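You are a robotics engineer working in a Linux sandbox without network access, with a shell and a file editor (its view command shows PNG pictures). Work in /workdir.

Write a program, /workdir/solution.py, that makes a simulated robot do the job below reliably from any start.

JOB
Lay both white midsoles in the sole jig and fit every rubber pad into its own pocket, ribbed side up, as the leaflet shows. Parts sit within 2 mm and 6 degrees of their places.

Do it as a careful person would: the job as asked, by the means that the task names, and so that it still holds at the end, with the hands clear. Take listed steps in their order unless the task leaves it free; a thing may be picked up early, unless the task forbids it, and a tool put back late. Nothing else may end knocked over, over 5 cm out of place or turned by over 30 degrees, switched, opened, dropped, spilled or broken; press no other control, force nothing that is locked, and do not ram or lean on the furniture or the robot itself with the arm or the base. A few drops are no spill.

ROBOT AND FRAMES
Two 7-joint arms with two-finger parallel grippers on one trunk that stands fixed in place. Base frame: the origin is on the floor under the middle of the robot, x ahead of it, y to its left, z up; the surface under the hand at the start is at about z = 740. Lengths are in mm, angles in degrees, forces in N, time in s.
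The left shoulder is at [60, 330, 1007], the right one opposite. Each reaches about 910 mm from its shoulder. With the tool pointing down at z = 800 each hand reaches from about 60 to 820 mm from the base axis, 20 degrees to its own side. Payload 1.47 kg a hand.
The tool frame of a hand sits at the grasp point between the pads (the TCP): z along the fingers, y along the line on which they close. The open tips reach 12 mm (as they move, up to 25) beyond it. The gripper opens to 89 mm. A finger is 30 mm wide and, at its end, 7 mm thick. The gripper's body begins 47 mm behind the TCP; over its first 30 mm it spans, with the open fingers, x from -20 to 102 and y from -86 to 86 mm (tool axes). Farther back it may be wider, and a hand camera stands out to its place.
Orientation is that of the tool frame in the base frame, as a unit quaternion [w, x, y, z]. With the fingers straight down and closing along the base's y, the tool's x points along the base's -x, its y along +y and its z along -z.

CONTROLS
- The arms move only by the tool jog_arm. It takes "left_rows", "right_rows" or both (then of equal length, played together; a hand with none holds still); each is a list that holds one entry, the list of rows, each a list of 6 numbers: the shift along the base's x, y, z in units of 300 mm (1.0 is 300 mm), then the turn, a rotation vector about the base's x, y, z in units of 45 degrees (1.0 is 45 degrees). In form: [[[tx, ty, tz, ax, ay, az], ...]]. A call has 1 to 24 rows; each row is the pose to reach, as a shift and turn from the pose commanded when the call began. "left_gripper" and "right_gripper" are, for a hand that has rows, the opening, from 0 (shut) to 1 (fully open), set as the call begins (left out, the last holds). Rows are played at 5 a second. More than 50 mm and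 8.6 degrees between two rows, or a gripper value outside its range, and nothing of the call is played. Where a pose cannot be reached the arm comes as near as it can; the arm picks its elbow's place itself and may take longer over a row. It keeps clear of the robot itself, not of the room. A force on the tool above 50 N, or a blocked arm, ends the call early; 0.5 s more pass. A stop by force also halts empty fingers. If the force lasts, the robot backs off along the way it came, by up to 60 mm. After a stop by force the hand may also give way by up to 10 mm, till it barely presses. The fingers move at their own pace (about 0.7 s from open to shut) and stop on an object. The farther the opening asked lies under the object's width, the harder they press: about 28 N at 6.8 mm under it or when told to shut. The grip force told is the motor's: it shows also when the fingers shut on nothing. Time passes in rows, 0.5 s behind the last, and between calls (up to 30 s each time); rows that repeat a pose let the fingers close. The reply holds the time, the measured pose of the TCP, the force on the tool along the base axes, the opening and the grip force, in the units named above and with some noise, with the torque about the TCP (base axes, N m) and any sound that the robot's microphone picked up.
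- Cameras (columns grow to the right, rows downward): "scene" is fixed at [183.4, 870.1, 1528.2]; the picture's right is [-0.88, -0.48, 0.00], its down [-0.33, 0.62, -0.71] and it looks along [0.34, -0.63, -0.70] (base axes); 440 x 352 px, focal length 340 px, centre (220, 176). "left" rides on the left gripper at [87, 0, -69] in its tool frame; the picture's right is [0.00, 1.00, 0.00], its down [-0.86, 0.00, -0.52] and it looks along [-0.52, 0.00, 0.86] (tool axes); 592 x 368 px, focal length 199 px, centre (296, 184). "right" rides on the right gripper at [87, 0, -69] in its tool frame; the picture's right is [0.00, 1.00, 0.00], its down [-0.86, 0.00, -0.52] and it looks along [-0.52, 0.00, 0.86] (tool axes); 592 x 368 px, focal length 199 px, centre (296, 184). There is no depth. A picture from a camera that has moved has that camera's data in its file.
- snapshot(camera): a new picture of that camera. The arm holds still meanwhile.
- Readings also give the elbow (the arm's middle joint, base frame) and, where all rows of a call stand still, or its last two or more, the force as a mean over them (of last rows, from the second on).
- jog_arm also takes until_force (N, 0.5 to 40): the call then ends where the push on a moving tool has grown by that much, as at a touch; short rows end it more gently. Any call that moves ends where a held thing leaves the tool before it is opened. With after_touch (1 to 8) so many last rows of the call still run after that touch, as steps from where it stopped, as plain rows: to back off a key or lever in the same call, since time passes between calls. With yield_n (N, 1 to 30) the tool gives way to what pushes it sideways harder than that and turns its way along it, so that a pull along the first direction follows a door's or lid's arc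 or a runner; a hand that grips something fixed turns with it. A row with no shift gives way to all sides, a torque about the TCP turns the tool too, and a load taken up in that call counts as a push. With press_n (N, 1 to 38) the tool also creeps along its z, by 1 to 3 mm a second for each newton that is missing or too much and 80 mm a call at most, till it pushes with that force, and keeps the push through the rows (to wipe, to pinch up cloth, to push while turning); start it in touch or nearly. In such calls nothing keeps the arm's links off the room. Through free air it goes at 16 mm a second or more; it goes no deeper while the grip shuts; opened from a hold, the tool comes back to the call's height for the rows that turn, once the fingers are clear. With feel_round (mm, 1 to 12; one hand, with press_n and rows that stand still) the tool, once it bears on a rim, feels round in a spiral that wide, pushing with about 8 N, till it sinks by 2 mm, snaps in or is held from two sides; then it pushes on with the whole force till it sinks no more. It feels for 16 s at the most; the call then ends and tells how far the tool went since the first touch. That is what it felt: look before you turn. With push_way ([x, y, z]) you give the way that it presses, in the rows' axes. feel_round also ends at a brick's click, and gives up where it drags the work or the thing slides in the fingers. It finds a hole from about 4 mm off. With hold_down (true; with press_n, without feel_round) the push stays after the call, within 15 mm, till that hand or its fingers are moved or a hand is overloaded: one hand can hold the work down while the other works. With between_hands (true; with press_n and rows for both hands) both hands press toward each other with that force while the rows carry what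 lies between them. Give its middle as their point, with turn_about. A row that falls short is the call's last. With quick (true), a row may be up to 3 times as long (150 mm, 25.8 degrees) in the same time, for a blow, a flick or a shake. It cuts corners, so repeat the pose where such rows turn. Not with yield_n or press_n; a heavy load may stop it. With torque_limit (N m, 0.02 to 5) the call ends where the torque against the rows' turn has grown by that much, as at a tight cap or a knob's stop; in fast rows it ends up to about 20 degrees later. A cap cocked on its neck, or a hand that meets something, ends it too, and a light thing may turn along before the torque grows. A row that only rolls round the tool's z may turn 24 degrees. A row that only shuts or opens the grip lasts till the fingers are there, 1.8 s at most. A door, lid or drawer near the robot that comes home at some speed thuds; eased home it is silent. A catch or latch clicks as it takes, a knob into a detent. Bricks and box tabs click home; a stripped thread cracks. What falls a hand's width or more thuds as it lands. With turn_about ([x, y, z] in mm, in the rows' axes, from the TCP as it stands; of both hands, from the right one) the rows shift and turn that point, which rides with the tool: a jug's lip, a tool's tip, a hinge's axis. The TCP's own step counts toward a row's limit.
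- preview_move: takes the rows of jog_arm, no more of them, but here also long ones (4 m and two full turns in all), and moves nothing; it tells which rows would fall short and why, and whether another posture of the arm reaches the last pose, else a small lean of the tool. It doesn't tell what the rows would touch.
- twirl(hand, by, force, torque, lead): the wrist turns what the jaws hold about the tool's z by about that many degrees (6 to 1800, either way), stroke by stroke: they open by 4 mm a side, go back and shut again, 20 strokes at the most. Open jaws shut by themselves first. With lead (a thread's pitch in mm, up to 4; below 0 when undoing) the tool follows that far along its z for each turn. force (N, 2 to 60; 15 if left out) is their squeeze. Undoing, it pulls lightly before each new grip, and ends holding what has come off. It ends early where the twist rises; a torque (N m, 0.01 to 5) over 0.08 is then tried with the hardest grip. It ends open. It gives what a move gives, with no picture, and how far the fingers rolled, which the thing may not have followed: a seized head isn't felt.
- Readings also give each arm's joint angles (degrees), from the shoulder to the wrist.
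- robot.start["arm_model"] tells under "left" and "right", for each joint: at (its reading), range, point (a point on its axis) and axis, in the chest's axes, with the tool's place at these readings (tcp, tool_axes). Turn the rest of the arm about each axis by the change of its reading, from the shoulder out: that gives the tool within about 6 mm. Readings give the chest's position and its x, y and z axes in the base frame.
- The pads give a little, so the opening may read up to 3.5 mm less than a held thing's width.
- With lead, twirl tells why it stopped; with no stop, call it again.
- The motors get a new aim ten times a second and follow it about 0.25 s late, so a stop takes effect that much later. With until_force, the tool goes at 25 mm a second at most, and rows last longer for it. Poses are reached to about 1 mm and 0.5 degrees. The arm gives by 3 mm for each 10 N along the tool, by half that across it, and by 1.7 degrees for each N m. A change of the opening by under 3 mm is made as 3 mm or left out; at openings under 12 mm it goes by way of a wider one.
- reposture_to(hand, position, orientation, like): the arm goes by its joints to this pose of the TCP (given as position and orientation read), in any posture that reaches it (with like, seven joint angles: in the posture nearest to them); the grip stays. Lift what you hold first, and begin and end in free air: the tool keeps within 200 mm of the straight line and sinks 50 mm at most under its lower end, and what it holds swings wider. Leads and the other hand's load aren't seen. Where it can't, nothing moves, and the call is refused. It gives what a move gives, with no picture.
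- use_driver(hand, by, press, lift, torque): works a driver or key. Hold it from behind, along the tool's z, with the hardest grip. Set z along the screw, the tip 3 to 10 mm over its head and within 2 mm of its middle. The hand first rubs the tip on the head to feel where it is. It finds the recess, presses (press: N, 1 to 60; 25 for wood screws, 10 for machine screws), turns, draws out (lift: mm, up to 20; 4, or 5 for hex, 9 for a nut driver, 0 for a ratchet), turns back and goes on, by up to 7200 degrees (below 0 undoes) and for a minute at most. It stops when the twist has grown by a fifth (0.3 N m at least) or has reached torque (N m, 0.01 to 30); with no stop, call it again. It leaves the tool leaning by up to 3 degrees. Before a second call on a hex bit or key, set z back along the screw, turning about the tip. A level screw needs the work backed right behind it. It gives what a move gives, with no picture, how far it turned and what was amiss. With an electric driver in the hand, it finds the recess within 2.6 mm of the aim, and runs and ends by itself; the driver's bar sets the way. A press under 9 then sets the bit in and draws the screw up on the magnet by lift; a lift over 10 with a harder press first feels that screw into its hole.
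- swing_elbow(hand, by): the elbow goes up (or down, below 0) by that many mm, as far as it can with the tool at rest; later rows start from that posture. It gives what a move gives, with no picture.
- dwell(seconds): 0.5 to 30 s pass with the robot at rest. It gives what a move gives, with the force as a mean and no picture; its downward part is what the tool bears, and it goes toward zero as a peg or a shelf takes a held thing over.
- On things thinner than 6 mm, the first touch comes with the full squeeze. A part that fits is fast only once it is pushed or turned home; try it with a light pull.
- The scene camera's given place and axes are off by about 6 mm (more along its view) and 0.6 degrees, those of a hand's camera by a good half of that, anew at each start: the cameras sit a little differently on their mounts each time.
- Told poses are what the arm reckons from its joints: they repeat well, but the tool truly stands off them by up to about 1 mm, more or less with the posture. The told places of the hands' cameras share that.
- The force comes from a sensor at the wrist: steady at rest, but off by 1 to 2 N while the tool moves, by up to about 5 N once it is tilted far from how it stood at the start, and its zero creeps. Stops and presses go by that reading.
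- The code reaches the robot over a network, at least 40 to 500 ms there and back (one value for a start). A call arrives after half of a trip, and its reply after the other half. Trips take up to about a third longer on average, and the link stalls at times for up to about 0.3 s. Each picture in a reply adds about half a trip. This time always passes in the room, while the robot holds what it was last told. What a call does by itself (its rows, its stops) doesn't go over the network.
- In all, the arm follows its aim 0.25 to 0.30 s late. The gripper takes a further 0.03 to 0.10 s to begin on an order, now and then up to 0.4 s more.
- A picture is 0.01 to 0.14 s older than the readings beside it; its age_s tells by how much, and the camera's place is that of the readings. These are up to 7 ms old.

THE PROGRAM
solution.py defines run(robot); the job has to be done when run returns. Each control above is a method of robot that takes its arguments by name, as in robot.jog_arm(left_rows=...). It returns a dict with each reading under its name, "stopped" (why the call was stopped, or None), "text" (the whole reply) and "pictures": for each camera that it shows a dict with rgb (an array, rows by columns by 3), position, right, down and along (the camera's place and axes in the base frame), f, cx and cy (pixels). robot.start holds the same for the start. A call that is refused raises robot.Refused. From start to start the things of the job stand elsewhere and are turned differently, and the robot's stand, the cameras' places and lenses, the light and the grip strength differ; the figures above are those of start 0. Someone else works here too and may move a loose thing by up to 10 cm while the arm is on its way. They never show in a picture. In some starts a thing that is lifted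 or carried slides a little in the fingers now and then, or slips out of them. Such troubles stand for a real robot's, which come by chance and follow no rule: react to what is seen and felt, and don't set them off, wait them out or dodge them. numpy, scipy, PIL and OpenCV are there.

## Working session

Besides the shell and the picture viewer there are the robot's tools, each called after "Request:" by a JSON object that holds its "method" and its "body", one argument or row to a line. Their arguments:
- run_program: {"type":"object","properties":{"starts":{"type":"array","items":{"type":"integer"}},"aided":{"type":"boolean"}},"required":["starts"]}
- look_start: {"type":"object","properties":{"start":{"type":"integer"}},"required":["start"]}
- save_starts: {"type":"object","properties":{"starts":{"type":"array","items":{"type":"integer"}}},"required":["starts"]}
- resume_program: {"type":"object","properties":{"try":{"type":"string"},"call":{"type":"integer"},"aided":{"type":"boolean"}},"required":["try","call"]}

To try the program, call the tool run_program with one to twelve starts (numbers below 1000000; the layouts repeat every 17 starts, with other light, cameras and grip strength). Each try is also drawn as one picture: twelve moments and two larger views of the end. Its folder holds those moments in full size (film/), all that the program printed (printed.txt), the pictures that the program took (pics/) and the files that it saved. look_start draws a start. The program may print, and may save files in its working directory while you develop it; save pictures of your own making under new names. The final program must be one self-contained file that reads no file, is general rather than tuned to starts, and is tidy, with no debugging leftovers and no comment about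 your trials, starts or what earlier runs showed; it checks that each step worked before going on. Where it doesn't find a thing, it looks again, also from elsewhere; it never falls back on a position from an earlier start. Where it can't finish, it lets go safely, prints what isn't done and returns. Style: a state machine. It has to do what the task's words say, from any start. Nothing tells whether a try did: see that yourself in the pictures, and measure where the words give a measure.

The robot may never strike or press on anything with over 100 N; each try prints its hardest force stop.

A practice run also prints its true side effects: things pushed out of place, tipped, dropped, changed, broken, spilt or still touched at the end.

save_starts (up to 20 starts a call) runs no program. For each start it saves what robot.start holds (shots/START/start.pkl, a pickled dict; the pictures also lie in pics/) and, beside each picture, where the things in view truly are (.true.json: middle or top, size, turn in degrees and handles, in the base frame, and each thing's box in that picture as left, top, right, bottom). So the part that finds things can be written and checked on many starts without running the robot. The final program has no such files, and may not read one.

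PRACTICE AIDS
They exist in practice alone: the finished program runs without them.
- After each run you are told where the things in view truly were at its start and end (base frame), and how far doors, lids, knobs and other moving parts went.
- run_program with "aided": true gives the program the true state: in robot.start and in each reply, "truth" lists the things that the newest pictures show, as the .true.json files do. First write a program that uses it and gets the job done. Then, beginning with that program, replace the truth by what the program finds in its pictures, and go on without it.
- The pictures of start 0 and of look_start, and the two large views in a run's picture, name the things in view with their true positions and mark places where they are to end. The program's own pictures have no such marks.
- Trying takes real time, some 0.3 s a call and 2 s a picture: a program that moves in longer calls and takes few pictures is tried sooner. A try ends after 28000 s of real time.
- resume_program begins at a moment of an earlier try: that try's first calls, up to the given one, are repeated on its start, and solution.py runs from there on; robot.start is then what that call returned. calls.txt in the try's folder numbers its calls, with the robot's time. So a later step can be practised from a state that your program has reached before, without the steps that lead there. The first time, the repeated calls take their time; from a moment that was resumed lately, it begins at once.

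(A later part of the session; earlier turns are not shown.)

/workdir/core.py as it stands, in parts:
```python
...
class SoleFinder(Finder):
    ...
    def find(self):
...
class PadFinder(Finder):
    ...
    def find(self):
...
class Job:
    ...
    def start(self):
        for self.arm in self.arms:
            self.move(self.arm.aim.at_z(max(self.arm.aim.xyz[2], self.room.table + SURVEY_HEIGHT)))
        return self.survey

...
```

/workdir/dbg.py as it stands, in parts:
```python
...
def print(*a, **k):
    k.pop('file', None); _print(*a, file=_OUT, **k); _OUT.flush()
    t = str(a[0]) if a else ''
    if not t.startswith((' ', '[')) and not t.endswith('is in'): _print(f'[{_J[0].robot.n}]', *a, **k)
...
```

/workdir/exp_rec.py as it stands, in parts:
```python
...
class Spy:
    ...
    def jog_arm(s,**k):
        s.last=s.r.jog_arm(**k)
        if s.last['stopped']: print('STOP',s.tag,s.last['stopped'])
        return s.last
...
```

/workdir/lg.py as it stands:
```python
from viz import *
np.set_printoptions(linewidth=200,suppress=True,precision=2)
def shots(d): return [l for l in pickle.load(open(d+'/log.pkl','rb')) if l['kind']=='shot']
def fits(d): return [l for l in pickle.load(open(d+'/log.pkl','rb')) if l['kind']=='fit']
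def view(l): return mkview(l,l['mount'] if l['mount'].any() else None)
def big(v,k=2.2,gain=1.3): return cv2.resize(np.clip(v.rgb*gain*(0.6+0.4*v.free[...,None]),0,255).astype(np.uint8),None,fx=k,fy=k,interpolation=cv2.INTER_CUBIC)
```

Request:
{"method": "run_program", "body": {
  "starts": [11,13,14,15,16,0],
  "aided": true
}}

```text
start 11: the program ran to its end; ended at 1979 s after 827 calls; force stops 1, the hardest at 50 N; side effects: none; picture: runs/021_start11/film.png
truly, at the start (base frame, mm): sole jig middle [590.0, -40.0, 753.0], turned -90.0 degrees; midsole middle [512.0, 182.0, 749.0], turned -85.0 degrees; heel pad middle [390.0, 42.0, 745.0], turned 60.0 degrees; arch plate middle [705.0, 132.0, 745.0], turned -124.0 degrees; inner ball pad middle [901.0, -300.0, 745.0], turned 122.0 degrees; outer ball pad middle [408.0, 271.0, 745.0], turned -10.0 degrees; flex pad middle [657.0, -422.0, 745.0], turned 9.0 degrees; toe pad middle [530.0, 353.0, 745.0], turned 120.0 degrees; midsole middle [508.0, -234.0, 749.0], turned -100.0 degrees; heel pad middle [506.0, -414.0, 745.0], turned 153.0 degrees; arch plate middle [470.0, -331.0, 745.0], turned -90.0 degrees; inner ball pad middle [803.0, 237.0, 745.0], turned 68.0 degrees; outer ball pad middle [664.0, -279.0, 745.0], turned 163.0 degrees; flex pad middle [702.0, 223.0, 745.0], turned -115.0 degrees; toe pad middle [339.0, -404.0, 745.0], turned -88.0 degrees
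truly, at the end (base frame, mm): sole jig middle [590.0, -40.0, 753.0], turned -90.0 degrees; midsole middle [593.0, 13.0, 761.0], turned -89.0 degrees; heel pad middle [517.0, 14.0, 770.0], turned -90.0 degrees; arch plate middle [573.0, 18.0, 770.0], turned -89.0 degrees; inner ball pad middle [631.0, -4.0, 770.0], turned -89.0 degrees; outer ball pad middle [621.0, 33.0, 770.0], turned -89.0 degrees; flex pad middle [657.0, -422.0, 745.0], turned 9.0 degrees; toe pad middle [607.0, 166.0, 745.0], turned 119.0 degrees; midsole middle [593.0, -94.0, 761.0], turned -90.0 degrees; heel pad middle [517.0, -96.0, 770.0], turned -91.0 degrees; arch plate middle [574.0, -100.0, 770.0], turned -90.0 degrees; inner ball pad middle [631.0, -77.0, 770.0], turned -91.0 degrees; outer ball pad middle [623.0, -114.0, 770.0], turned -90.0 degrees; flex pad middle [702.0, 223.0, 745.0], turned -115.0 degrees; toe pad middle [339.0, -404.0, 745.0], turned -88.0 degrees
: the right hand stopped on its way (stopped in row 7 (right hand): the held thing left the tool; the commanded pose is now the measured one)
[507] found toe True astray True at [595.0, 150.0, 750.0] tilt 88 in 2s; truth ([1.0, 1.0, -1.0], 90)
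[525] found toe True astray True at [597.0, 166.0, 749.0] tilt 86 in 2s; truth ([1.0, -1.0, 0.0], 90)
[541] found toe True astray True at [598.0, 164.0, 748.0] tilt 90 in 1s; truth ([1.0, 1.0, 1.0], 90)
[558] found toe True astray True at [599.0, 165.0, 749.0] tilt 90 in 1s; truth ([1.0, 1.0, 0.0], 90)
[575] found toe True astray True at [598.0, 164.0, 748.0] tilt 89 in 2s; truth ([1.0, 1.0, 1.0], 90)
[592] found toe True astray True at [599.0, 164.0, 748.0] tilt 90 in 1s; truth ([1.0, 1.0, 1.0], 90)
[609] found toe True astray True at [598.0, 165.0, 749.0] tilt 91 in 1s; truth ([1.0, 0.0, 0.0], 90)
[626] found toe True astray True at [599.0, 164.0, 749.0] tilt 90 in 2s; truth ([1.0, 0.0, 0.0], 90)
[643] found toe True astray True at [598.0, 166.0, 748.0] tilt 90 in 1s; truth ([1.0, 0.0, 1.0], 90)
[660] found toe True astray True at [598.0, 164.0, 749.0] tilt 89 in 1s; truth ([1.0, -0.0, 0.0], 90)
[677] found toe True astray True at [598.0, 166.0, 749.0] tilt 76 in 1s; truth ([1.0, -1.0, -0.0], 90)
[684] rescue: the toe is not between the fingers as it should be
[692] found toe True astray True at [610.0, 144.0, 749.0] tilt 89 in 1s; truth ([0.0, -0.0, -0.0], 90)
[709] found toe True astray True at [602.0, 146.0, 750.0] tilt 74 in 1s; truth ([-1.0, -2.0, -1.0], 90)
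[716] rescue: the left hand stopped on its way (not there)
[724] found toe True astray True at [597.0, 133.0, 749.0] tilt 73 in 2s; truth ([-1.0, -2.0, -0.0], 90)
[731] rescue: the toe is not between the fingers as it should be
[740] found toe True astray True at [597.0, 118.0, 748.0] tilt 87 in 2s; truth ([0.0, -1.0, 1.0], 90)
[757] found toe True astray True at [604.0, 145.0, 749.0] tilt 77 in 2s; truth ([-1.0, -1.0, -0.0], 90)
[764] rescue: the toe is not between the fingers as it should be
[772] found toe True astray True at [594.0, 122.0, 745.0] tilt 180 in 2s; truth ([-0.0, 0.0, -0.0], 180)
[791] found toe True astray True at [604.0, 158.0, 755.0] tilt 105 in 2s; truth ([1.0, -1.0, -3.0], 90)
[808] found toe True astray True at [602.0, 162.0, 752.0] tilt 94 in 2s; truth ([-0.0, -0.0, -0.0], 90)
[814] carry: the left hand stopped on its way (not there)
[823] Giving up: too many goes at one kind of part
[827] Not done: toe +1, toe -1, flex +1, flex -1

start 13: the program ran to its end; ended at 770 s after 398 calls; force stops 0; side effects: none; picture: runs/021_start13/film.png
truly, at the start (base frame, mm): sole jig middle [640.0, 10.0, 753.0], turned -90.0 degrees; midsole middle [546.0, 212.0, 749.0], turned -84.0 degrees; heel pad middle [769.0, 383.0, 745.0], turned -51.0 degrees; arch plate middle [580.0, 338.0, 745.0], turned 75.0 degrees; inner ball pad middle [903.0, -229.0, 745.0], turned -131.0 degrees; outer ball pad middle [476.0, 5.0, 745.0], turned 94.0 degrees; flex pad middle [734.0, -290.0, 745.0], turned 22.0 degrees; toe pad middle [582.0, 429.0, 745.0], turned -134.0 degrees; midsole middle [611.0, -184.0, 749.0], turned -87.0 degrees; heel pad middle [847.0, -368.0, 745.0], turned -169.0 degrees; arch plate middle [559.0, -268.0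, 745.0], turned -67.0 degrees; inner ball pad middle [891.0, 371.0, 745.0], turned -25.0 degrees; outer ball pad middle [437.0, -357.0, 745.0], turned 147.0 degrees; flex pad middle [503.0, 353.0, 745.0], turned 118.0 degrees; toe pad middle [574.0, -346.0, 745.0], turned -153.0 degrees
truly, at the end (base frame, mm): sole jig middle [640.0, 10.0, 753.0], turned -90.0 degrees; midsole middle [642.0, 63.0, 761.0], turned -90.0 degrees; heel pad middle [566.0, 65.0, 770.0], turned -90.0 degrees; arch plate middle [623.0, 69.0, 770.0], turned -90.0 degrees; inner ball pad middle [680.0, 45.0, 770.0], turned -91.0 degrees; outer ball pad middle [671.0, 82.0, 770.0], turned -90.0 degrees; flex pad middle [734.0, -290.0, 745.0], turned 22.0 degrees; toe pad middle [582.0, 429.0, 745.0], turned -134.0 degrees; midsole middle [643.0, -45.0, 761.0], turned -90.0 degrees; heel pad middle [567.0, -46.0, 770.0], turned -90.0 degrees; arch plate middle [624.0, -51.0, 770.0], turned -90.0 degrees; inner ball pad middle [521.0, 191.0, 745.0], turned -45.0 degrees; outer ball pad middle [672.0, -64.0, 770.0], turned -89.0 degrees; flex pad middle [503.0, 353.0, 745.0], turned 118.0 degrees; toe pad middle [574.0, -346.0, 745.0], turned -153.0 degrees
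[94] approach: the arch is no longer where it was
[97] locate: no arch where one was expected
[154] carry: the right hand stopped on its way (stopped in row 10 (right hand): the held thing left the tool; the commanded pose is now the measured one)
[163] found arch True astray True at [619.0, -51.0, 777.0] tilt 22 in 1s; truth ([-1.0, -1.0, -2.0], 13)
[178] found arch True astray False at [621.0, -168.0, 745.0] tilt 0 in 1s; truth ([-1.0, -1.0, -0.0], 0)
[341] approach: the right hand stopped on its way (not there)
[343] locate: the right hand stopped on its way (not there)
[345] locate: the right hand stopped on its way (not there)
[347] locate: the right hand stopped on its way (not there)
[349] locate: the right hand stopped on its way (not there)
[351] locate: the right hand stopped on its way (not there)
[353] locate: the right hand stopped on its way (not there)
[355] locate: the right hand stopped on its way (not there)
[357] locate: the right hand stopped on its way (not there)
[359] locate: the right hand stopped on its way (not there)
[361] locate: the right hand stopped on its way (not there)
[363] locate: the right hand stopped on its way (not there)
[365] locate: the right hand stopped on its way (not there)
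[367] locate: the right hand stopped on its way (not there)
[369] locate: the right hand stopped on its way (not there)
[371] locate: the right hand stopped on its way (not there)
[373] locate: the right hand stopped on its way (not there)
[375] locate: the right hand stopped on its way (not there)
[377] locate: the right hand stopped on its way (not there)
[379] locate: the right hand stopped on its way (not there)
[381] locate: the right hand stopped on its way (not there)
[383] locate: the right hand stopped on its way (not there)
[385] locate: the right hand stopped on its way (not there)
[387] locate: the right hand stopped on its way (not there)
[389] locate: the right hand stopped on its way (not there)
[391] locate: the right hand stopped on its way (not there)
[393] locate: the right hand stopped on its way (not there)
[394] Giving up: too many goes at one kind of part
[398] Not done: inner -1, toe +1, toe -1, flex +1, flex -1

start 14: the program ran to its end; ended at 737 s after 417 calls; force stops 0; side effects: none; picture: runs/021_start14/film.png
truly, at the start (base frame, mm): sole jig middle [590.0, 60.0, 753.0], turned -90.0 degrees; midsole middle [607.0, 269.0, 749.0], turned -89.0 degrees; heel pad middle [571.0, 476.0, 745.0], turned 179.0 degrees; arch plate middle [878.0, 301.0, 745.0], turned -31.0 degrees; inner ball pad middle [674.0, -223.0, 745.0], turned -81.0 degrees; outer ball pad middle [582.0, 409.0, 745.0], turned 29.0 degrees; flex pad middle [570.0, -296.0, 745.0], turned 11.0 degrees; toe pad middle [321.0, 209.0, 745.0], turned 101.0 degrees; midsole middle [599.0, -138.0, 749.0], turned -93.0 degrees; heel pad middle [461.0, -343.0, 745.0], turned 93.0 degrees; arch plate middle [506.0, -236.0, 745.0], turned -89.0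 degrees; inner ball pad middle [483.0, 362.0, 745.0], turned 119.0 degrees; outer ball pad middle [449.0, -160.0, 745.0], turned -37.0 degrees; flex pad middle [872.0, 370.0, 745.0], turned -20.0 degrees; toe pad middle [329.0, -25.0, 745.0], turned 131.0 degrees
truly, at the end (base frame, mm): sole jig middle [590.0, 60.0, 753.0], turned -90.0 degrees; midsole middle [593.0, 114.0, 761.0], turned -90.0 degrees; heel pad middle [517.0, 115.0, 770.0], turned -90.0 degrees; arch plate middle [574.0, 119.0, 770.0], turned -90.0 degrees; inner ball pad middle [631.0, 96.0, 770.0], turned -90.0 degrees; outer ball pad middle [622.0, 133.0, 770.0], turned -90.0 degrees; flex pad middle [654.0, 114.0, 770.0], turned -90.0 degrees; toe pad middle [678.0, 114.0, 770.0], turned -90.0 degrees; midsole middle [593.0, 6.0, 761.0], turned -90.0 degrees; heel pad middle [517.0, 5.0, 770.0], turned -90.0 degrees; arch plate middle [574.0, 0.0, 770.0], turned -91.0 degrees; inner ball pad middle [631.0, 24.0, 770.0], turned -90.0 degrees; outer ball pad middle [622.0, -13.0, 770.0], turned -90.0 degrees; flex pad middle [654.0, 6.0, 770.0], turned -90.0 degrees; toe pad middle [678.0, 7.0, 770.0], turned -89.0 degrees
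[240] aim: the inner has slid in the fingers
[417] All parts are in their places.

start 15: the program ran to its end; ended at 791 s after 421 calls; force stops 0; side effects: none; picture: runs/021_start15/film.png
truly, at the start (base frame, mm): sole jig middle [590.0, 60.0, 753.0], turned -90.0 degrees; midsole middle [557.0, 248.0, 749.0], turned -95.0 degrees; heel pad middle [648.0, 354.0, 745.0], turned 38.0 degrees; arch plate middle [342.0, 341.0, 745.0], turned 69.0 degrees; inner ball pad middle [599.0, -240.0, 745.0], turned -62.0 degrees; outer ball pad middle [665.0, 456.0, 745.0], turned 64.0 degrees; flex pad middle [649.0, -315.0, 745.0], turned 14.0 degrees; toe pad middle [514.0, 357.0, 745.0], turned 40.0 degrees; midsole middle [598.0, -136.0, 749.0], turned -82.0 degrees; heel pad middle [805.0, -278.0, 745.0], turned -45.0 degrees; arch plate middle [503.0, -228.0, 745.0], turned -75.0 degrees; inner ball pad middle [720.0, 392.0, 745.0], turned -152.0 degrees; outer ball pad middle [459.0, -326.0, 745.0], turned 24.0 degrees; flex pad middle [540.0, 438.0, 745.0], turned 91.0 degrees; toe pad middle [358.0, -15.0, 745.0], turned -8.0 degrees; leaflet middle [840.0, 104.0, 873.0], turned -94.0 degrees
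truly, at the end (base frame, mm): sole jig middle [590.0, 60.0, 753.0], turned -90.0 degrees; midsole middle [593.0, 115.0, 761.0], turned -91.0 degrees; heel pad middle [517.0, 117.0, 770.0], turned -90.0 degrees; arch plate middle [574.0, 120.0, 770.0], turned -90.0 degrees; inner ball pad middle [631.0, 97.0, 770.0], turned -91.0 degrees; outer ball pad middle [623.0, 134.0, 770.0], turned -91.0 degrees; flex pad middle [654.0, 115.0, 770.0], turned -91.0 degrees; toe pad middle [677.0, 114.0, 770.0], turned -90.0 degrees; midsole middle [593.0, 5.0, 761.0], turned -89.0 degrees; heel pad middle [517.0, 2.0, 770.0], turned -90.0 degrees; arch plate middle [574.0, -1.0, 770.0], turned -90.0 degrees; inner ball pad middle [631.0, 23.0, 770.0], turned -89.0 degrees; outer ball pad middle [623.0, -14.0, 770.0], turned -89.0 degrees; flex pad middle [654.0, 5.0, 770.0], turned -89.0 degrees; toe pad middle [678.0, 6.0, 770.0], turned -89.0 degrees; leaflet middle [840.0, 104.0, 873.0], turned -94.0 degrees
[266] insert: the right hand stopped on its way (not there)
[274] grip: the fingers have no room beside the inner
[421] All parts are in their places.

start 16: the program ran to its end; ended at 1157 s after 512 calls; force stops 0; side effects: none; picture: runs/021_start16/film.png
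truly, at the start (base frame, mm): sole jig middle [590.0, 60.0, 753.0], turned -90.0 degrees; midsole middle [580.0, 253.0, 749.0], turned -92.0 degrees; heel pad middle [588.0, 436.0, 745.0], turned 133.0 degrees; arch plate middle [481.0, 372.0, 745.0], turned 122.0 degrees; inner ball pad middle [682.0, -243.0, 745.0], turned 102.0 degrees; outer ball pad middle [439.0, 268.0, 745.0], turned 82.0 degrees; flex pad middle [500.0, -269.0, 745.0], turned 41.0 degrees; toe pad middle [810.0, 387.0, 745.0], turned 11.0 degrees; midsole middle [616.0, -120.0, 749.0], turned -94.0 degrees; heel pad middle [387.0, -153.0, 745.0], turned 69.0 degrees; arch plate middle [392.0, -221.0, 745.0], turned -115.0 degrees; inner ball pad middle [709.0, 389.0, 745.0], turned 86.0 degrees; outer ball pad middle [756.0, -270.0, 745.0], turned 23.0 degrees; flex pad middle [379.0, 484.0, 745.0], turned -146.0 degrees; toe pad middle [843.0, -177.0, 745.0], turned 172.0 degrees
truly, at the end (base frame, mm): sole jig middle [590.0, 60.0, 753.0], turned -90.0 degrees; midsole middle [593.0, 114.0, 761.0], turned -89.0 degrees; heel pad middle [517.0, 115.0, 770.0], turned -90.0 degrees; arch plate middle [573.0, 119.0, 770.0], turned -89.0 degrees; inner ball pad middle [631.0, 96.0, 770.0], turned -90.0 degrees; outer ball pad middle [621.0, 133.0, 770.0], turned -90.0 degrees; flex pad middle [653.0, 114.0, 770.0], turned -90.0 degrees; toe pad middle [677.0, 114.0, 770.0], turned -90.0 degrees; midsole middle [593.0, 6.0, 761.0], turned -90.0 degrees; heel pad middle [517.0, 4.0, 770.0], turned -90.0 degrees; arch plate middle [574.0, 0.0, 770.0], turned -90.0 degrees; inner ball pad middle [631.0, 24.0, 770.0], turned -90.0 degrees; outer ball pad middle [622.0, -14.0, 770.0],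 turned -89.0 degrees; flex pad middle [654.0, 5.0, 770.0], turned -90.0 degrees; toe pad middle [677.0, 6.0, 770.0], turned -90.0 degrees
[62] carry: the left hand stopped on its way (stopped in row 7 (left hand): the held thing left the tool; the commanded pose is now the measured one)
[71] found sole True astray True at [600.0, -66.0, 763.0] tilt 24 in 8s; truth ([-0.0, -0.0, 0.0], 24)
[79] rescue: the right hand stopped on its way (not there)
[87] found sole True astray True at [603.0, -75.0, 757.0] tilt 10 in 8s; truth ([0.0, 0.0, 0.0], 10)
[105] found sole True astray False at [597.0, -137.0, 749.0] tilt 0 in 6s; truth ([-0.0, 0.0, 0.0], 0)
[263] carry: the right hand stopped on its way (stopped in row 16 (right hand): the held thing left the tool; the commanded pose is now the measured one)
[272] found outer True astray True at [643.0, -61.0, 754.0] tilt 37 in 1s; truth ([2.0, -1.0, -1.0], 38)
[289] found outer True astray False at [640.0, -98.0, 745.0] tilt 0 in 1s; truth ([0.0, 0.0, 0.0], 0)
[397] carry: the left hand stopped on its way (stopped in row 3 (left hand): the held thing left the tool; the commanded pose is now the measured one)
[405] found toe True astray False at [813.0, 387.0, 745.0] tilt 0 in 2s; truth ([0.0, 1.0, 0.0], 0)
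[512] All parts are in their places.

start 0: the program ran to its end; ended at 1258 s after 672 calls; force stops 0; side effects: none; picture: runs/021_start0/film.png
truly, at the start (base frame, mm): sole jig middle [590.0, 160.0, 753.0], turned -90.0 degrees; midsole middle [596.0, 399.0, 749.0], turned -91.0 degrees; heel pad middle [743.0, 335.0, 745.0], turned 177.0 degrees; arch plate middle [451.0, 467.0, 745.0], turned -98.0 degrees; inner ball pad middle [855.0, -191.0, 745.0], turned -113.0 degrees; outer ball pad middle [522.0, 590.0, 745.0], turned 97.0 degrees; flex pad middle [681.0, -231.0, 745.0], turned 11.0 degrees; toe pad middle [536.0, 523.0, 745.0], turned -37.0 degrees; midsole middle [615.0, -32.0, 749.0], turned -97.0 degrees; heel pad middle [706.0, -142.0, 745.0], turned -112.0 degrees; arch plate middle [457.0, -59.0, 745.0], turned -91.0 degrees; inner ball pad middle [750.0, 405.0, 745.0], turned 122.0 degrees; outer ball pad middle [778.0, -110.0, 745.0], turned 101.0 degrees; flex pad middle [322.0, 522.0, 745.0], turned 160.0 degrees; toe pad middle [485.0, -160.0, 745.0], turned 137.0 degrees
truly, at the end (base frame, mm): sole jig middle [590.0, 160.0, 753.0], turned -90.0 degrees; midsole middle [593.0, 213.0, 761.0], turned -89.0 degrees; heel pad middle [517.0, 214.0, 770.0], turned -90.0 degrees; arch plate middle [573.0, 219.0, 770.0], turned -89.0 degrees; inner ball pad middle [630.0, 196.0, 770.0], turned -90.0 degrees; outer ball pad middle [621.0, 233.0, 770.0], turned -89.0 degrees; flex pad middle [654.0, 215.0, 770.0], turned -89.0 degrees; toe pad middle [677.0, 214.0, 770.0], turned -90.0 degrees; midsole middle [593.0, 106.0, 761.0], turned -90.0 degrees; heel pad middle [517.0, 105.0, 770.0], turned -90.0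 degrees; arch plate middle [574.0, 101.0, 770.0], turned -90.0 degrees; inner ball pad middle [631.0, 124.0, 770.0], turned -90.0 degrees; outer ball pad middle [622.0, 87.0, 770.0], turned -90.0 degrees; flex pad middle [654.0, 106.0, 770.0], turned -90.0 degrees; toe pad middle [678.0, 107.0, 770.0], turned -90.0 degrees
[120] carry: the right hand stopped on its way (not there)
[141] carry: the right hand stopped on its way (stopped in row 3 (right hand): the held thing left the tool; the commanded pose is now the measured one)
[150] found arch True astray False at [562.0, -17.0, 745.0] tilt 0 in 1s; truth ([-1.0, 1.0, -0.0], 0)
[163] aim: the arch has slid in the fingers
[201] aim: the heel has slid in the fingers
[316] insert: the right hand stopped on its way (not there)
[324] grip: the fingers have no room beside the outer
[333] grip: the fingers have no room beside the outer
[432] carry: the left hand stopped on its way (stopped in row 8 (left hand): the held thing left the tool; the commanded pose is now the measured one)
[440] found toe True astray False at [601.0, 385.0, 745.0] tilt 0 in 1s; truth ([2.0, -1.0, -0.0], 0)
[458] insert: the left hand stopped on its way (not there)
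[490] insert: the left hand stopped on its way (not there)
[541] insert: the left hand stopped on its way (not there)
[604] carry: the left hand stopped on its way (stopped in row 5 (left hand): the held thing left the tool; the commanded pose is now the measured one)
[614] found flex True astray False at [586.0, -101.0, 745.0] tilt 0 in 2s; truth ([0.0, -0.0, -0.0], 0)
[672] All parts are in their places.
```

```bash
cd /workdir && grep -n -B22 -A8 -m1 "approach: the right hand stopped" runs/021_start13/full.txt | cut -c1-230; echo; grep -n -B10 -A14 -m1 "insert: the right hand stopped" runs/021_start15/full.txt | cut -c1-230
```

```text
245-     fit fit_held q 0.97 n 66 mis 0.04 d [-0.0, 0.2, -0.0, -0.0, -0.0, 0.0]
246-     fit refit_sole q 1.0 n 203 mis 0.05 d [0.4, -0.1, -0.0, 0.1, -0.0, -0.0]
247-[317 t=637] insert want [679.69, 46.57, 795.97] tilt 0 w 26.1
248-     touch [679.6, 46.6, 795.3] f [-0.1, -0.1, 0.2] w 26.1 
249-[321 t=644] check 
250-     truth inner ball pad off [0.1, -0.5, -0.5] tilt 0 z [765.0, 775.0]
251-     fit refit_sole q 0.99 n 220 mis 0.07 d [-0.2, -0.4, -0.0, 0.0, -0.0, -0.0]
252-     fit shows_seated q 1.0 n 112 mis 0.03 d [0.3, -0.2, -0.0, 0.1, -0.0, -0.0]
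253-inner +1 is in
254-[323 t=645] choose 
255-[323 t=645] locate 
256-[325 t=650] approach inner -1 at [891.0, 371.1, 740.5, -24.9, -0.0, 0.0] left line 132 w 46.2 flip 180 pitch -35 depth 8.0 -> None [520.0, 191.3, 740.5, -44.5, -0.0, 0.0]
257-     fit approach q 1.0 n 145 mis 0.03 d [0.4, 0.3, -0.0, 0.5, -0.0, -0.0]
258-[327 t=657] grip 
259-     touch [888.5, 370.4, 766.1] f [-0.3, 0.4, 0.4] w 57.9 
260-[331 t=664] carry 
261-[333 t=670] lay_down 
262-     touch [517.9, 192.1, 786.1] f [-0.3, 0.4, -0.5] w 44.7 NONE
263-     touch [517.7, 191.7, 769.8] f [-0.3, 0.3, -0.1] w 44.7 
264-[337 t=681] choose 
265-[337 t=681] locate 
266-[339 t=684] approach inner -1 at [519.8, 191.2, 740.5, -44.8, -0.0, -0.0] right line -104 w 27.0 flip 180 pitch 0 depth 4.5 -> -1 [681.8, -26.1, 765.5, 270.0, 0.0, 0.0]
267:approach: the right hand stopped on its way (not there)
268-[341 t=692] recover 
269-[342 t=693] choose 
270-[342 t=693] locate 
271-locate: the right hand stopped on its way (not there)
272-[343 t=695] recover 
273-[344 t=696] choose 
274-[344 t=696] locate 
275-locate: the right hand stopped on its way (not there)

218-     truth inner ball pad off [0.9, 0.0, 0.5] tilt 0 z [740.0, 750.0]
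219-     fit fit_held q 0.94 n 67 mis 0.14 d [-0.1, 0.2, -0.0, -0.0, 0.0, -0.0]
220-[258 t=478] carry 
221-[260 t=483] aim 
222-     truth inner ball pad off [0.4, -0.9, 0.1] tilt 0 z [786.0, 796.0]
223-     fit fit_held q 0.87 n 67 mis 0.15 d [0.0, 0.0, -0.0, -0.0, 0.0, -0.0]
224-     fit refit_sole q 0.97 n 251 mis 0.05 d [0.3, 1.1, 0.0, -0.5, 0.0, -0.0]
225-[261 t=483] insert want [630.53, 97.87, 795.19] tilt 0 w 26.4
226-     touch [630.9, 97.9, 798.7] f [-0.1, -0.6, -0.4] w 26.4 
227-     touch [630.5, 98.6, 795.1] f [-3.2, -3.2, 7.5] w 26.4 NONE
228:insert: the right hand stopped on its way (not there)
229-[266 t=492] recover 
230-[267 t=493] choose 
231-[267 t=493] locate 
232-[269 t=495] approach inner 1 at [631.6, 97.2, 764.5, -92.3, -0.0, -0.0] left line 168 w 32.4 flip 180 pitch 0 depth 8.0 -> None [640.0, 240.9, 739.5, -78.8, -0.0, -0.0]
233-     fit approach q 0.73 n 115 mis 0.3 d [-1.9, -0.6, -0.0, -1.5, 0.0, 0.0]
234-[272 t=507] grip 
235-     touch [633.4, 97.4, 797.9] f [1.0, -0.1, 0.9] w 45.0 
236-grip: the fingers have no room beside the inner
237-[274 t=511] recover 
238-[275 t=512] choose 
239-[275 t=512] locate 
240-[277 t=514] approach inner 1 at [630.8, 96.8, 764.5, -91.1, -0.0, 0.0] left line 104 w 27.0 flip 0 pitch 0 depth 8.0 -> None [640.0, 240.9, 739.5, -77.6, -0.0, 0.0]
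241-     fit approach q 0.99 n 109 mis 0.04 d [-0.2, 1.1, 0.0, -0.3, 0.0, 0.0]
242-[279 t=524] grip 
```

```bash
cd /workdir && grep -n -B7 -A1 "not there" runs/021_start0/full.txt | grep -v "truth\|fit " | cut -c1-230; grep -n -B3 "no room\|has slid" runs/021_start0/full.txt runs/021_start14/full.txt | cut -c17-230; ls runs/021_start13; head -c 600 runs/021_start13/calls.txt
```

```text
78-[109 t=212] approach arch 1 at [457.0, -58.9, 740.1, -90.4, -0.0, -0.0] right line 90 w 43.8 flip 0 pitch 0 depth 4.5 -> -1 [574.2, 100.7, 765.1, 269.9, 0.0, 0.0]
80-[113 t=224] grip 
81-     touch [456.9, -57.6, 761.0] f [0.4, -0.1, 0.4] w 56.0 
84-[118 t=232] carry 
85:carry: the right hand stopped on its way (not there)
86-[120 t=236] recover 
--
254-[310 t=580] aim 
258-[311 t=580] insert want [622.89, 87.45, 795.62] tilt 0 w 25.9
259-     touch [622.4, 87.8, 798.8] f [0.0, -0.5, -0.2] w 25.9 
260-     touch [622.8, 87.4, 795.0] f [-4.2, -2.8, 9.1] w 25.9 NONE
261:insert: the right hand stopped on its way (not there)
262-[316 t=589] recover 
--
382-[452 t=852] aim 
386-[453 t=852] insert want [681.17, 209.44, 796.01] tilt 0 w 22.8
387-     touch [681.7, 208.9, 799.5] f [0.1, 0.4, -0.2] w 22.8 
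388-     touch [681.7, 209.2, 795.9] f [-2.9, 0.1, 8.7] w 22.8 NONE
389:insert: the left hand stopped on its way (not there)
390-[458 t=861] recover 
--
410-[484 t=910] aim 
414-[485 t=910] insert want [681.31, 209.71, 795.52] tilt 0 w 22.8
415-     touch [681.7, 209.4, 799.2] f [0.3, -0.1, -0.5] w 22.8 
416-     touch [681.8, 209.6, 795.4] f [-2.5, 1.1, 9.9] w 22.8 NONE
417:insert: the left hand stopped on its way (not there)
418-[490 t=918] recover 
--
458-[535 t=996] aim 
462-[536 t=996] insert want [680.82, 110.35, 795.97] tilt 0 w 22.8
463-     touch [681.2, 110.6, 799.6] f [0.2, -0.3, 0.7] w 22.8 
464-     touch [681.5, 110.3, 795.6] f [-2.5, 1.5, 8.8] w 22.8 NONE
465:insert: the left hand stopped on its way (not there)
466-[541 t=1005] recover 
full.txt-117-[162 t=312] aim 
full.txt-118-     truth arch plate off [-0.7, 2.6, -2.0] tilt 1 z [784.0, 794.0]
full.txt-119-     fit fit_held q 0.48 n 105 mis 0.43 d [0.0, -1.3, -0.0, 0.0, -0.0, 0.0]
full.txt:120:aim: the arch has slid in the fingers

full.txt-155-[200 t=372] aim 
full.txt-156-     truth heel pad off [-1.0, -2.9, -1.8] tilt 1 z [784.0, 795.0]
full.txt-157-     fit fit_held q 0.69 n 117 mis 0.27 d [0.0, -1.2, -0.0, 0.0, -0.0, 0.0]
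full.txt:158:aim: the heel has slid in the fingers

full.txt-266-     fit approach q 0.76 n 139 mis 0.26 d [0.2, 2.0, 0.0, -0.3, -0.0, 0.0]
full.txt-267-[322 t=604] grip 
full.txt-268-     touch [623.2, 89.0, 799.2] f [0.1, -0.2, 0.9] w 38.8 
full.txt:269:grip: the fingers have no room beside the outer

full.txt-274-     fit approach q 0.99 n 139 mis 0.04 d [-0.9, 1.2, -0.0, -0.2, 0.0, -0.0]
full.txt-275-[331 t=626] grip 
full.txt-276-     touch [621.0, 86.8, 798.1] f [0.5, 0.1, 0.3] w 47.9 
full.txt:277:grip: the fingers have no room beside the outer

/full.txt-197-[239 t=430] aim 
/full.txt-198-     truth inner ball pad off [0.7, 3.7, -1.1] tilt 2 z [784.0, 795.0]
/full.txt-199-     fit fit_held q 0.71 n 65 mis 0.37 d [0.4, 1.5, -0.0, 0.0, 0.0, -0.0]
/full.txt:200:aim: the inner has slid in the fingers
calls.txt
film
film.png
full.txt
log.pkl
pics
printed.txt
solution.py
1 1.1 s jog_arm
2 2.5 s jog_arm
3 5.4 s jog_arm
4 7.2 s jog_arm
5 7.4 s snapshot
6 10.4 s jog_arm
7 10.6 s snapshot
8 14.1 s jog_arm
9 14.2 s snapshot
10 17.2 s jog_arm
11 17.4 s snapshot
12 20.0 s jog_arm
13 22.1 s swing_elbow
14 25.9 s jog_arm
15 26.1 s snapshot
16 29.1 s jog_arm
17 29.3 s snapshot
18 32.8 s jog_arm
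19 33.0 s snapshot
20 36.0 s jog_arm
21 36.2 s snapshot
22 47.0 s jog_arm
23 47.1 s snapshot
24 51.1 s jog_arm
25 51.2 s snapshot
26 55.6 s jog_arm
27 55.8 s snapshot
28 59.7 s jog_arm
29 59.9 s snapshot
30 62.7 s jog_arm
31 66.0 s jog_arm
32 67.2 s jog_arm
33 68.8 s swing_elbow
```

```bash
cd /workdir && cat > solution.py <<'E'
import numpy as np
def run(robot):
    t=robot.start['text']; print(t[t.find('right_position'):][:1500])
    r=robot.jog_arm(right_rows=[[[0,0,0,0,0,0]]*2]); t=r['text']; print(t[t.find('right_position'):][:900])
E
grep -n "rescue\|found\|STOP\|lay_down\|touch" runs/021_start11/full.txt | sed -n '/found toe/,$p' | cut -c1-250 | head -40
```

```text
309:found toe True astray False at [605.0, 178.0, 745.0] tilt 0 in 2s; truth ([1.0, 1.0, -0.0], 0)
314:     touch [608.7, 184.0, 764.4] f [0.7, 0.3, 0.8] w 35.6 
323:     touch [681.1, 9.3, 798.5] f [0.6, 0.2, 0.2] w 22.8 
324:     touch [681.5, 9.3, 795.2] f [-2.7, 2.3, 8.4] w 22.8 NONE
338:     touch [669.8, 12.8, 792.9] f [1.1, 0.7, 1.6] w 68.6 
340:[408 t=763] lay_down 
341:     touch [653.4, 138.7, 787.0] f [1.4, 0.4, 0.7] w 55.1 NONE
342:     touch [653.4, 138.5, 771.5] f [1.3, 0.1, 0.8] w 55.1 
348:     touch [664.8, 137.2, 764.5] f [1.2, 0.2, 1.0] w 35.3 
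357:     touch [681.0, 8.1, 799.5] f [0.8, 0.5, 1.0] w 22.8 
358:     touch [681.1, 8.4, 799.3] f [0.5, 0.8, 1.0] w 22.8 
359:     touch [680.7, 9.7, 798.3] f [0.8, 0.1, 0.7] w 22.8 
360:     touch [680.7, 9.6, 795.2] f [0.0, 0.8, 7.9] w 22.8 NONE
368:     touch [670.0, 13.3, 789.3] f [1.4, 0.3, 1.1] w 66.7 
370:[443 t=824] lay_down 
371:     touch [653.5, 139.5, 784.1] f [1.2, 0.3, 0.0] w 53.1 NONE
372:     touch [653.4, 139.6, 768.3] f [0.8, 0.3, 0.9] w 53.1 
378:     touch [666.2, 136.9, 764.6] f [1.0, 0.4, 1.0] w 35.3 
387:     touch [680.5, 11.0, 799.4] f [0.5, 0.2, 0.7] w 22.8 
388:     touch [681.7, 10.3, 795.0] f [-1.7, 2.0, 9.8] w 22.8 NONE
408:     touch [673.0, 13.6, 793.2] f [1.4, 0.7, 1.7] w 68.0 
416:     touch [670.4, 13.7, 789.5] f [0.0, -0.9, 1.2] w 66.7 
418:     STOP jog_arm stopped in row 7 (right hand): the held thing left the tool; the commanded pose is now the measured one
423:found toe True astray True at [595.0, 150.0, 750.0] tilt 88 in 2s; truth ([1.0, 1.0, -1.0], 90)
424:[507 t=943] rescue toe -1 at [600.1, 151.0, 750.0, -59.4, 83.5, -26.5] left line 71 w 10.1 flip 0 pitch 0 depth 22.0 -> None [600.0, 160.4, 750.3, -133.5, 83.5, -26.5]
425:     touch [595.8, 149.8, 780.5] f [0.6, 0.4, 0.4] w 22.4 NONE
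426:     touch [595.5, 150.3, 766.8] f [0.6, 0.4, 0.3] w 22.4 NONE
428:[514 t=968] lay_down 
429:     touch [598.1, 164.8, 782.5] f [0.7, 0.4, 0.3] w 9.6 NONE
430:     touch [598.1, 165.0, 766.7] f [0.7, 0.3, 0.9] w 9.6 
433:found toe True astray True at [597.0, 166.0, 749.0] tilt 86 in 2s; truth ([1.0, -1.0, 0.0], 90)
434:[525 t=992] rescue toe -1 at [598.7, 161.1, 748.5, -141.6, 83.7, -19.9] left line 256 w 10.7 flip 0 pitch 0 depth 22.0 -> None [600.0, 160.4, 748.9, -141.7, 83.7, -19.9]
435:     touch [607.5, 169.7, 781.0] f [0.7, 1.0, 0.7] w 22.8 NONE
436:     touch [607.7, 169.8, 766.5] f [0.5, 0.8, 0.6] w 22.8 NONE
438:[531 t=1036] lay_down 
439:     touch [609.2, 168.4, 783.7] f [0.3, 0.8, 0.4] w 9.6 NONE
440:     touch [609.0, 168.9, 767.0] f [0.6, 0.9, 0.8] w 9.6 
443:found toe True astray True at [598.0, 164.0, 748.0] tilt 90 in 1s; truth ([1.0, 1.0, 1.0], 90)
444:[541 t=1058] rescue toe -1 at [599.6, 158.9, 748.3, -144.2, 87.1, -21.4] left line 258 w 10.1 flip 0 pitch 0 depth 22.0 -> None [600.0, 160.4, 748.7, -144.0, 87.1, -21.4]
445:     touch [597.9, 162.8, 780.9] f [0.3, 0.9, 0.6] w 22.4 NONE
```

Request:
{"method": "resume_program", "body": {
  "try": "021_start13",
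  "call": 341
}}

```text
start 13: the program ran to its end; ended at 693 s after 1 calls; force stops 0; side effects: none; picture: runs/022_start13/film.png
truly, at the start (base frame, mm): sole jig middle [640.0, 10.0, 753.0], turned -90.0 degrees; midsole middle [546.0, 212.0, 749.0], turned -84.0 degrees; heel pad middle [769.0, 383.0, 745.0], turned -51.0 degrees; arch plate middle [580.0, 338.0, 745.0], turned 75.0 degrees; inner ball pad middle [903.0, -229.0, 745.0], turned -131.0 degrees; outer ball pad middle [476.0, 5.0, 745.0], turned 94.0 degrees; flex pad middle [734.0, -290.0, 745.0], turned 22.0 degrees; toe pad middle [582.0, 429.0, 745.0], turned -134.0 degrees; midsole middle [611.0, -184.0, 749.0], turned -87.0 degrees; heel pad middle [847.0, -368.0, 745.0], turned -169.0 degrees; arch plate middle [559.0, -268.0, 745.0], turned -67.0 degrees; inner ball pad middle [891.0, 371.0, 745.0], turned -25.0 degrees; outer ball pad middle [437.0, -357.0, 745.0], turned 147.0 degrees; flex pad middle [503.0, 353.0, 745.0], turned 118.0 degrees; toe pad middle [574.0, -346.0, 745.0], turned -153.0 degrees
truly, at the end (base frame, mm): sole jig middle [640.0, 10.0, 753.0], turned -90.0 degrees; midsole middle [642.0, 63.0, 761.0], turned -90.0 degrees; heel pad middle [566.0, 65.0, 770.0], turned -90.0 degrees; arch plate middle [623.0, 69.0, 770.0], turned -90.0 degrees; inner ball pad middle [680.0, 45.0, 770.0], turned -91.0 degrees; outer ball pad middle [671.0, 82.0, 770.0], turned -90.0 degrees; flex pad middle [734.0, -290.0, 745.0], turned 22.0 degrees; toe pad middle [582.0, 429.0, 745.0], turned -134.0 degrees; midsole middle [643.0, -45.0, 761.0], turned -90.0 degrees; heel pad middle [567.0, -46.0, 770.0], turned -90.0 degrees; arch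 plate middle [624.0, -51.0, 770.0], turned -90.0 degrees; inner ball pad middle [521.0, 191.0, 745.0], turned -45.0 degrees; outer ball pad middle [672.0, -64.0, 770.0], turned -89.0 degrees; flex pad middle [503.0, 353.0, 745.0], turned 118.0 degrees; toe pad middle [574.0, -346.0, 745.0], turned -153.0 degrees; heel lift middle [550.0, 528.0, 743.0], turned -88.0 degrees
right_position: [508.6, 19.9, 845.1]
right_orientation: [0.002, 0.625, 0.78, 0.001]
right_wrist_force: [0.7, 0.2, -0.6]
right_wrist_torque: [-0.02, 0.1, 0.01]
right_gripper_width: 38.7
right_gripper_force: 0.1
right_joint angles: [42.2, 74.2, -31.4, 21.9, -150.1, -86.7, 108.5]
right_elbow: [296.1, -153.1, 1043.8]
right hand out of reach, approached as far as the arm can: row 16 (row 16: the arm is stretched; short by 6.0 mm and 1.0 degrees)
right joints allow a turn about the tool's z of: [70.0, -280.0]
chest position: [0.1, -0.1, 1007.1]
chest axes: [[1.0, 0.0, 0.0], [0.0, 1.0, 0.0], [0.0, 0.0, 1.0]]
right_position: [509.0, 19.7, 845.5]
right_orientation: [0.003, 0.625, 0.78, 0.002]
right_wrist_force: [0.6, 0.3, -0.6]
right_mean force: [0.63, 0.26, -0.57]
right_wrist_torque: [-0.03, 0.1, 0.01]
right_gripper_width: 38.7
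right_gripper_force: 0.1
right_joint angles: [42.8, 73.2, -31.7, 23.9, -150.0, -85.9, 107.9]
right_elbow: [294.1, -150.9, 1049.0]
right joints allow a turn about the tool's z of: [70.0, -280.0]
chest position: [0.1, -0.1, 1007.1]
chest axes: [[1.0, 0.0, 0.0], [0.0, 1.0, 0.0], [0.0, 0.0, 1.0]]
```

```bash
cd /workdir && cat > t34.py <<'E'
from lg import *
import sys,glob
np.set_printoptions(precision=0)
d='runs/021_start13'
for l in shots(d):
    if l['hand']=='right' and l['call']>200: r=l['reply']; print(l['call'],l['state'],np.array(r['right_position']),np.array(r['right_joint angles']),np.array(r['right_elbow']))
print()
J=[]
for d in sorted(glob.glob('runs/018*')+glob.glob('runs/021*')):
    A=np.array([l['reply'][l['hand']+'_joint angles'] for l in shots(d)])
    print(d[5:],'min',A.min(0),'max',A.max(0))
E
python t34.py | cut -c1-170; grep "approach inner\|reposture\|swing" runs/021_start13/full.txt | cut -c1-200 | tail -12
```

```text
212 locate [ 477. -190.  810.] [ 18.   9.   0. 135.  -0.  36.   0.] [ 154. -299. 1288.]
274 approach [ 437. -357.  810.] [  3.  -1.  -7. 147.   1.  33.  42.] [ 109. -334. 1301.]
279 grip [ 440. -357.  771.] [  3.   7.  -7. 147.   2.  26.  42.] [ 146. -332. 1292.]
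282 aim [670. -63. 817.] [ 14.  49.  16.  71. -14.  62. -45.] [ 304. -256. 1160.]
288 check [673. -63. 826.] [ 14.  49.  16.  69. -13.  63. -46.] [ 304. -256. 1160.]
290 locate [ 832. -236.  814.] [ 6. 66.  2. 44. -2. 54.  1.] [ 347. -297. 1077.]
292 approach [ 897. -230.  811.] [  0.  68.  11.  61.  -2.   1. -11.] [ 351. -319. 1067.]
305 locate [ 496. -218.  810.] [  34.   38.  -29.   95. -158.  -52.  128.] [ 254. -231. 1209.]

018_start10 min [ -50.  -54. -125.   40.  -51.   23. -165.] max [173.  68.  46. 162.  34.  92. 152.]
018_start11 min [ -21.  -24.  -57.   43.  -29.   24. -163.] max [ 68.  66.  37. 153.  45.  91. 127.]
018_start12 min [ -38.  -21.  -40.   45.  -38.   23. -160.] max [ 81.  71.  42. 167.  29.  91. 134.]
018_start7 min [ -17.  -24.  -40.   46.  -40.   23. -162.] max [ 64.  66.  45. 161.  37.  91. 155.]
018_start8 min [ -64.  -50.  -54.   47.  -43.   24. -169.] max [115.  67.  74. 152.  52.  94. 140.]
018_start9 min [ -34.  -31.  -44.   45.  -42.   20. -165.] max [ 66.  70.  50. 150.  42.  92. 130.]
021_start0 min [ -58.  -45. -115.   45.  -56.   23. -164.] max [153.  68.  48. 168.  42.  92. 147.]
021_start11 min [ -33.  -24.  -46.   44.  -45.   23. -163.] max [ 67.  73.  40. 153.  31.  91. 144.]
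021_start13 min [  -7.  -39.  -53.   43. -158.  -52. -169.] max [ 70.  69.  21. 147.  41.  91. 136.]
021_start14 min [ -38.  -43.  -57.   42.  -31.   27. -164.] max [ 65.  72.  74. 164.  54.  92. 146.]
021_start15 min [ -49.  -32.  -61.   44.  -37.   22. -168.] max [ 73.  64.  41. 167.  51.  93. 130.]
021_start16 min [ -63.  -32.  -48.   44.  -40.   24. -167.] max [ 71.  68.  52. 164.  34.  94. 147.]
      swing_elbow
      swing_elbow
      swing_elbow
      swing_elbow
[290 t=581] approach inner 1 at [904.2, -228.7, 740.5, -131.5, -0.0, -0.0] right line 54 w 45.9 flip 0 pitch -50 depth 8.0 -> None [540.0, -168.7, 740.5, -94.7, -0.0, -0.0]
      swing_elbow
[305 t=614] approach inner 1 at [538.9, -169.5, 740.5, -102.7, -0.0, 0.0] left line 104 w 27.0 flip 180 pitch 0 depth 4.5 -> 1 [679.5, 45.6, 765.5, 269.8, 0.0, 0.0]
[325 t=650] approach inner -1 at [891.0, 371.1, 740.5, -24.9, -0.0, 0.0] left line 132 w 46.2 flip 180 pitch -35 depth 8.0 -> None [520.0, 191.3, 740.5, -44.5, -0.0, 0.0]
[339 t=684] approach inner -1 at [519.8, 191.2, 740.5, -44.8, -0.0, -0.0] right line -104 w 27.0 flip 180 pitch 0 depth 4.5 -> -1 [681.8, -26.1, 765.5, 270.0, 0.0, 0.0]
```

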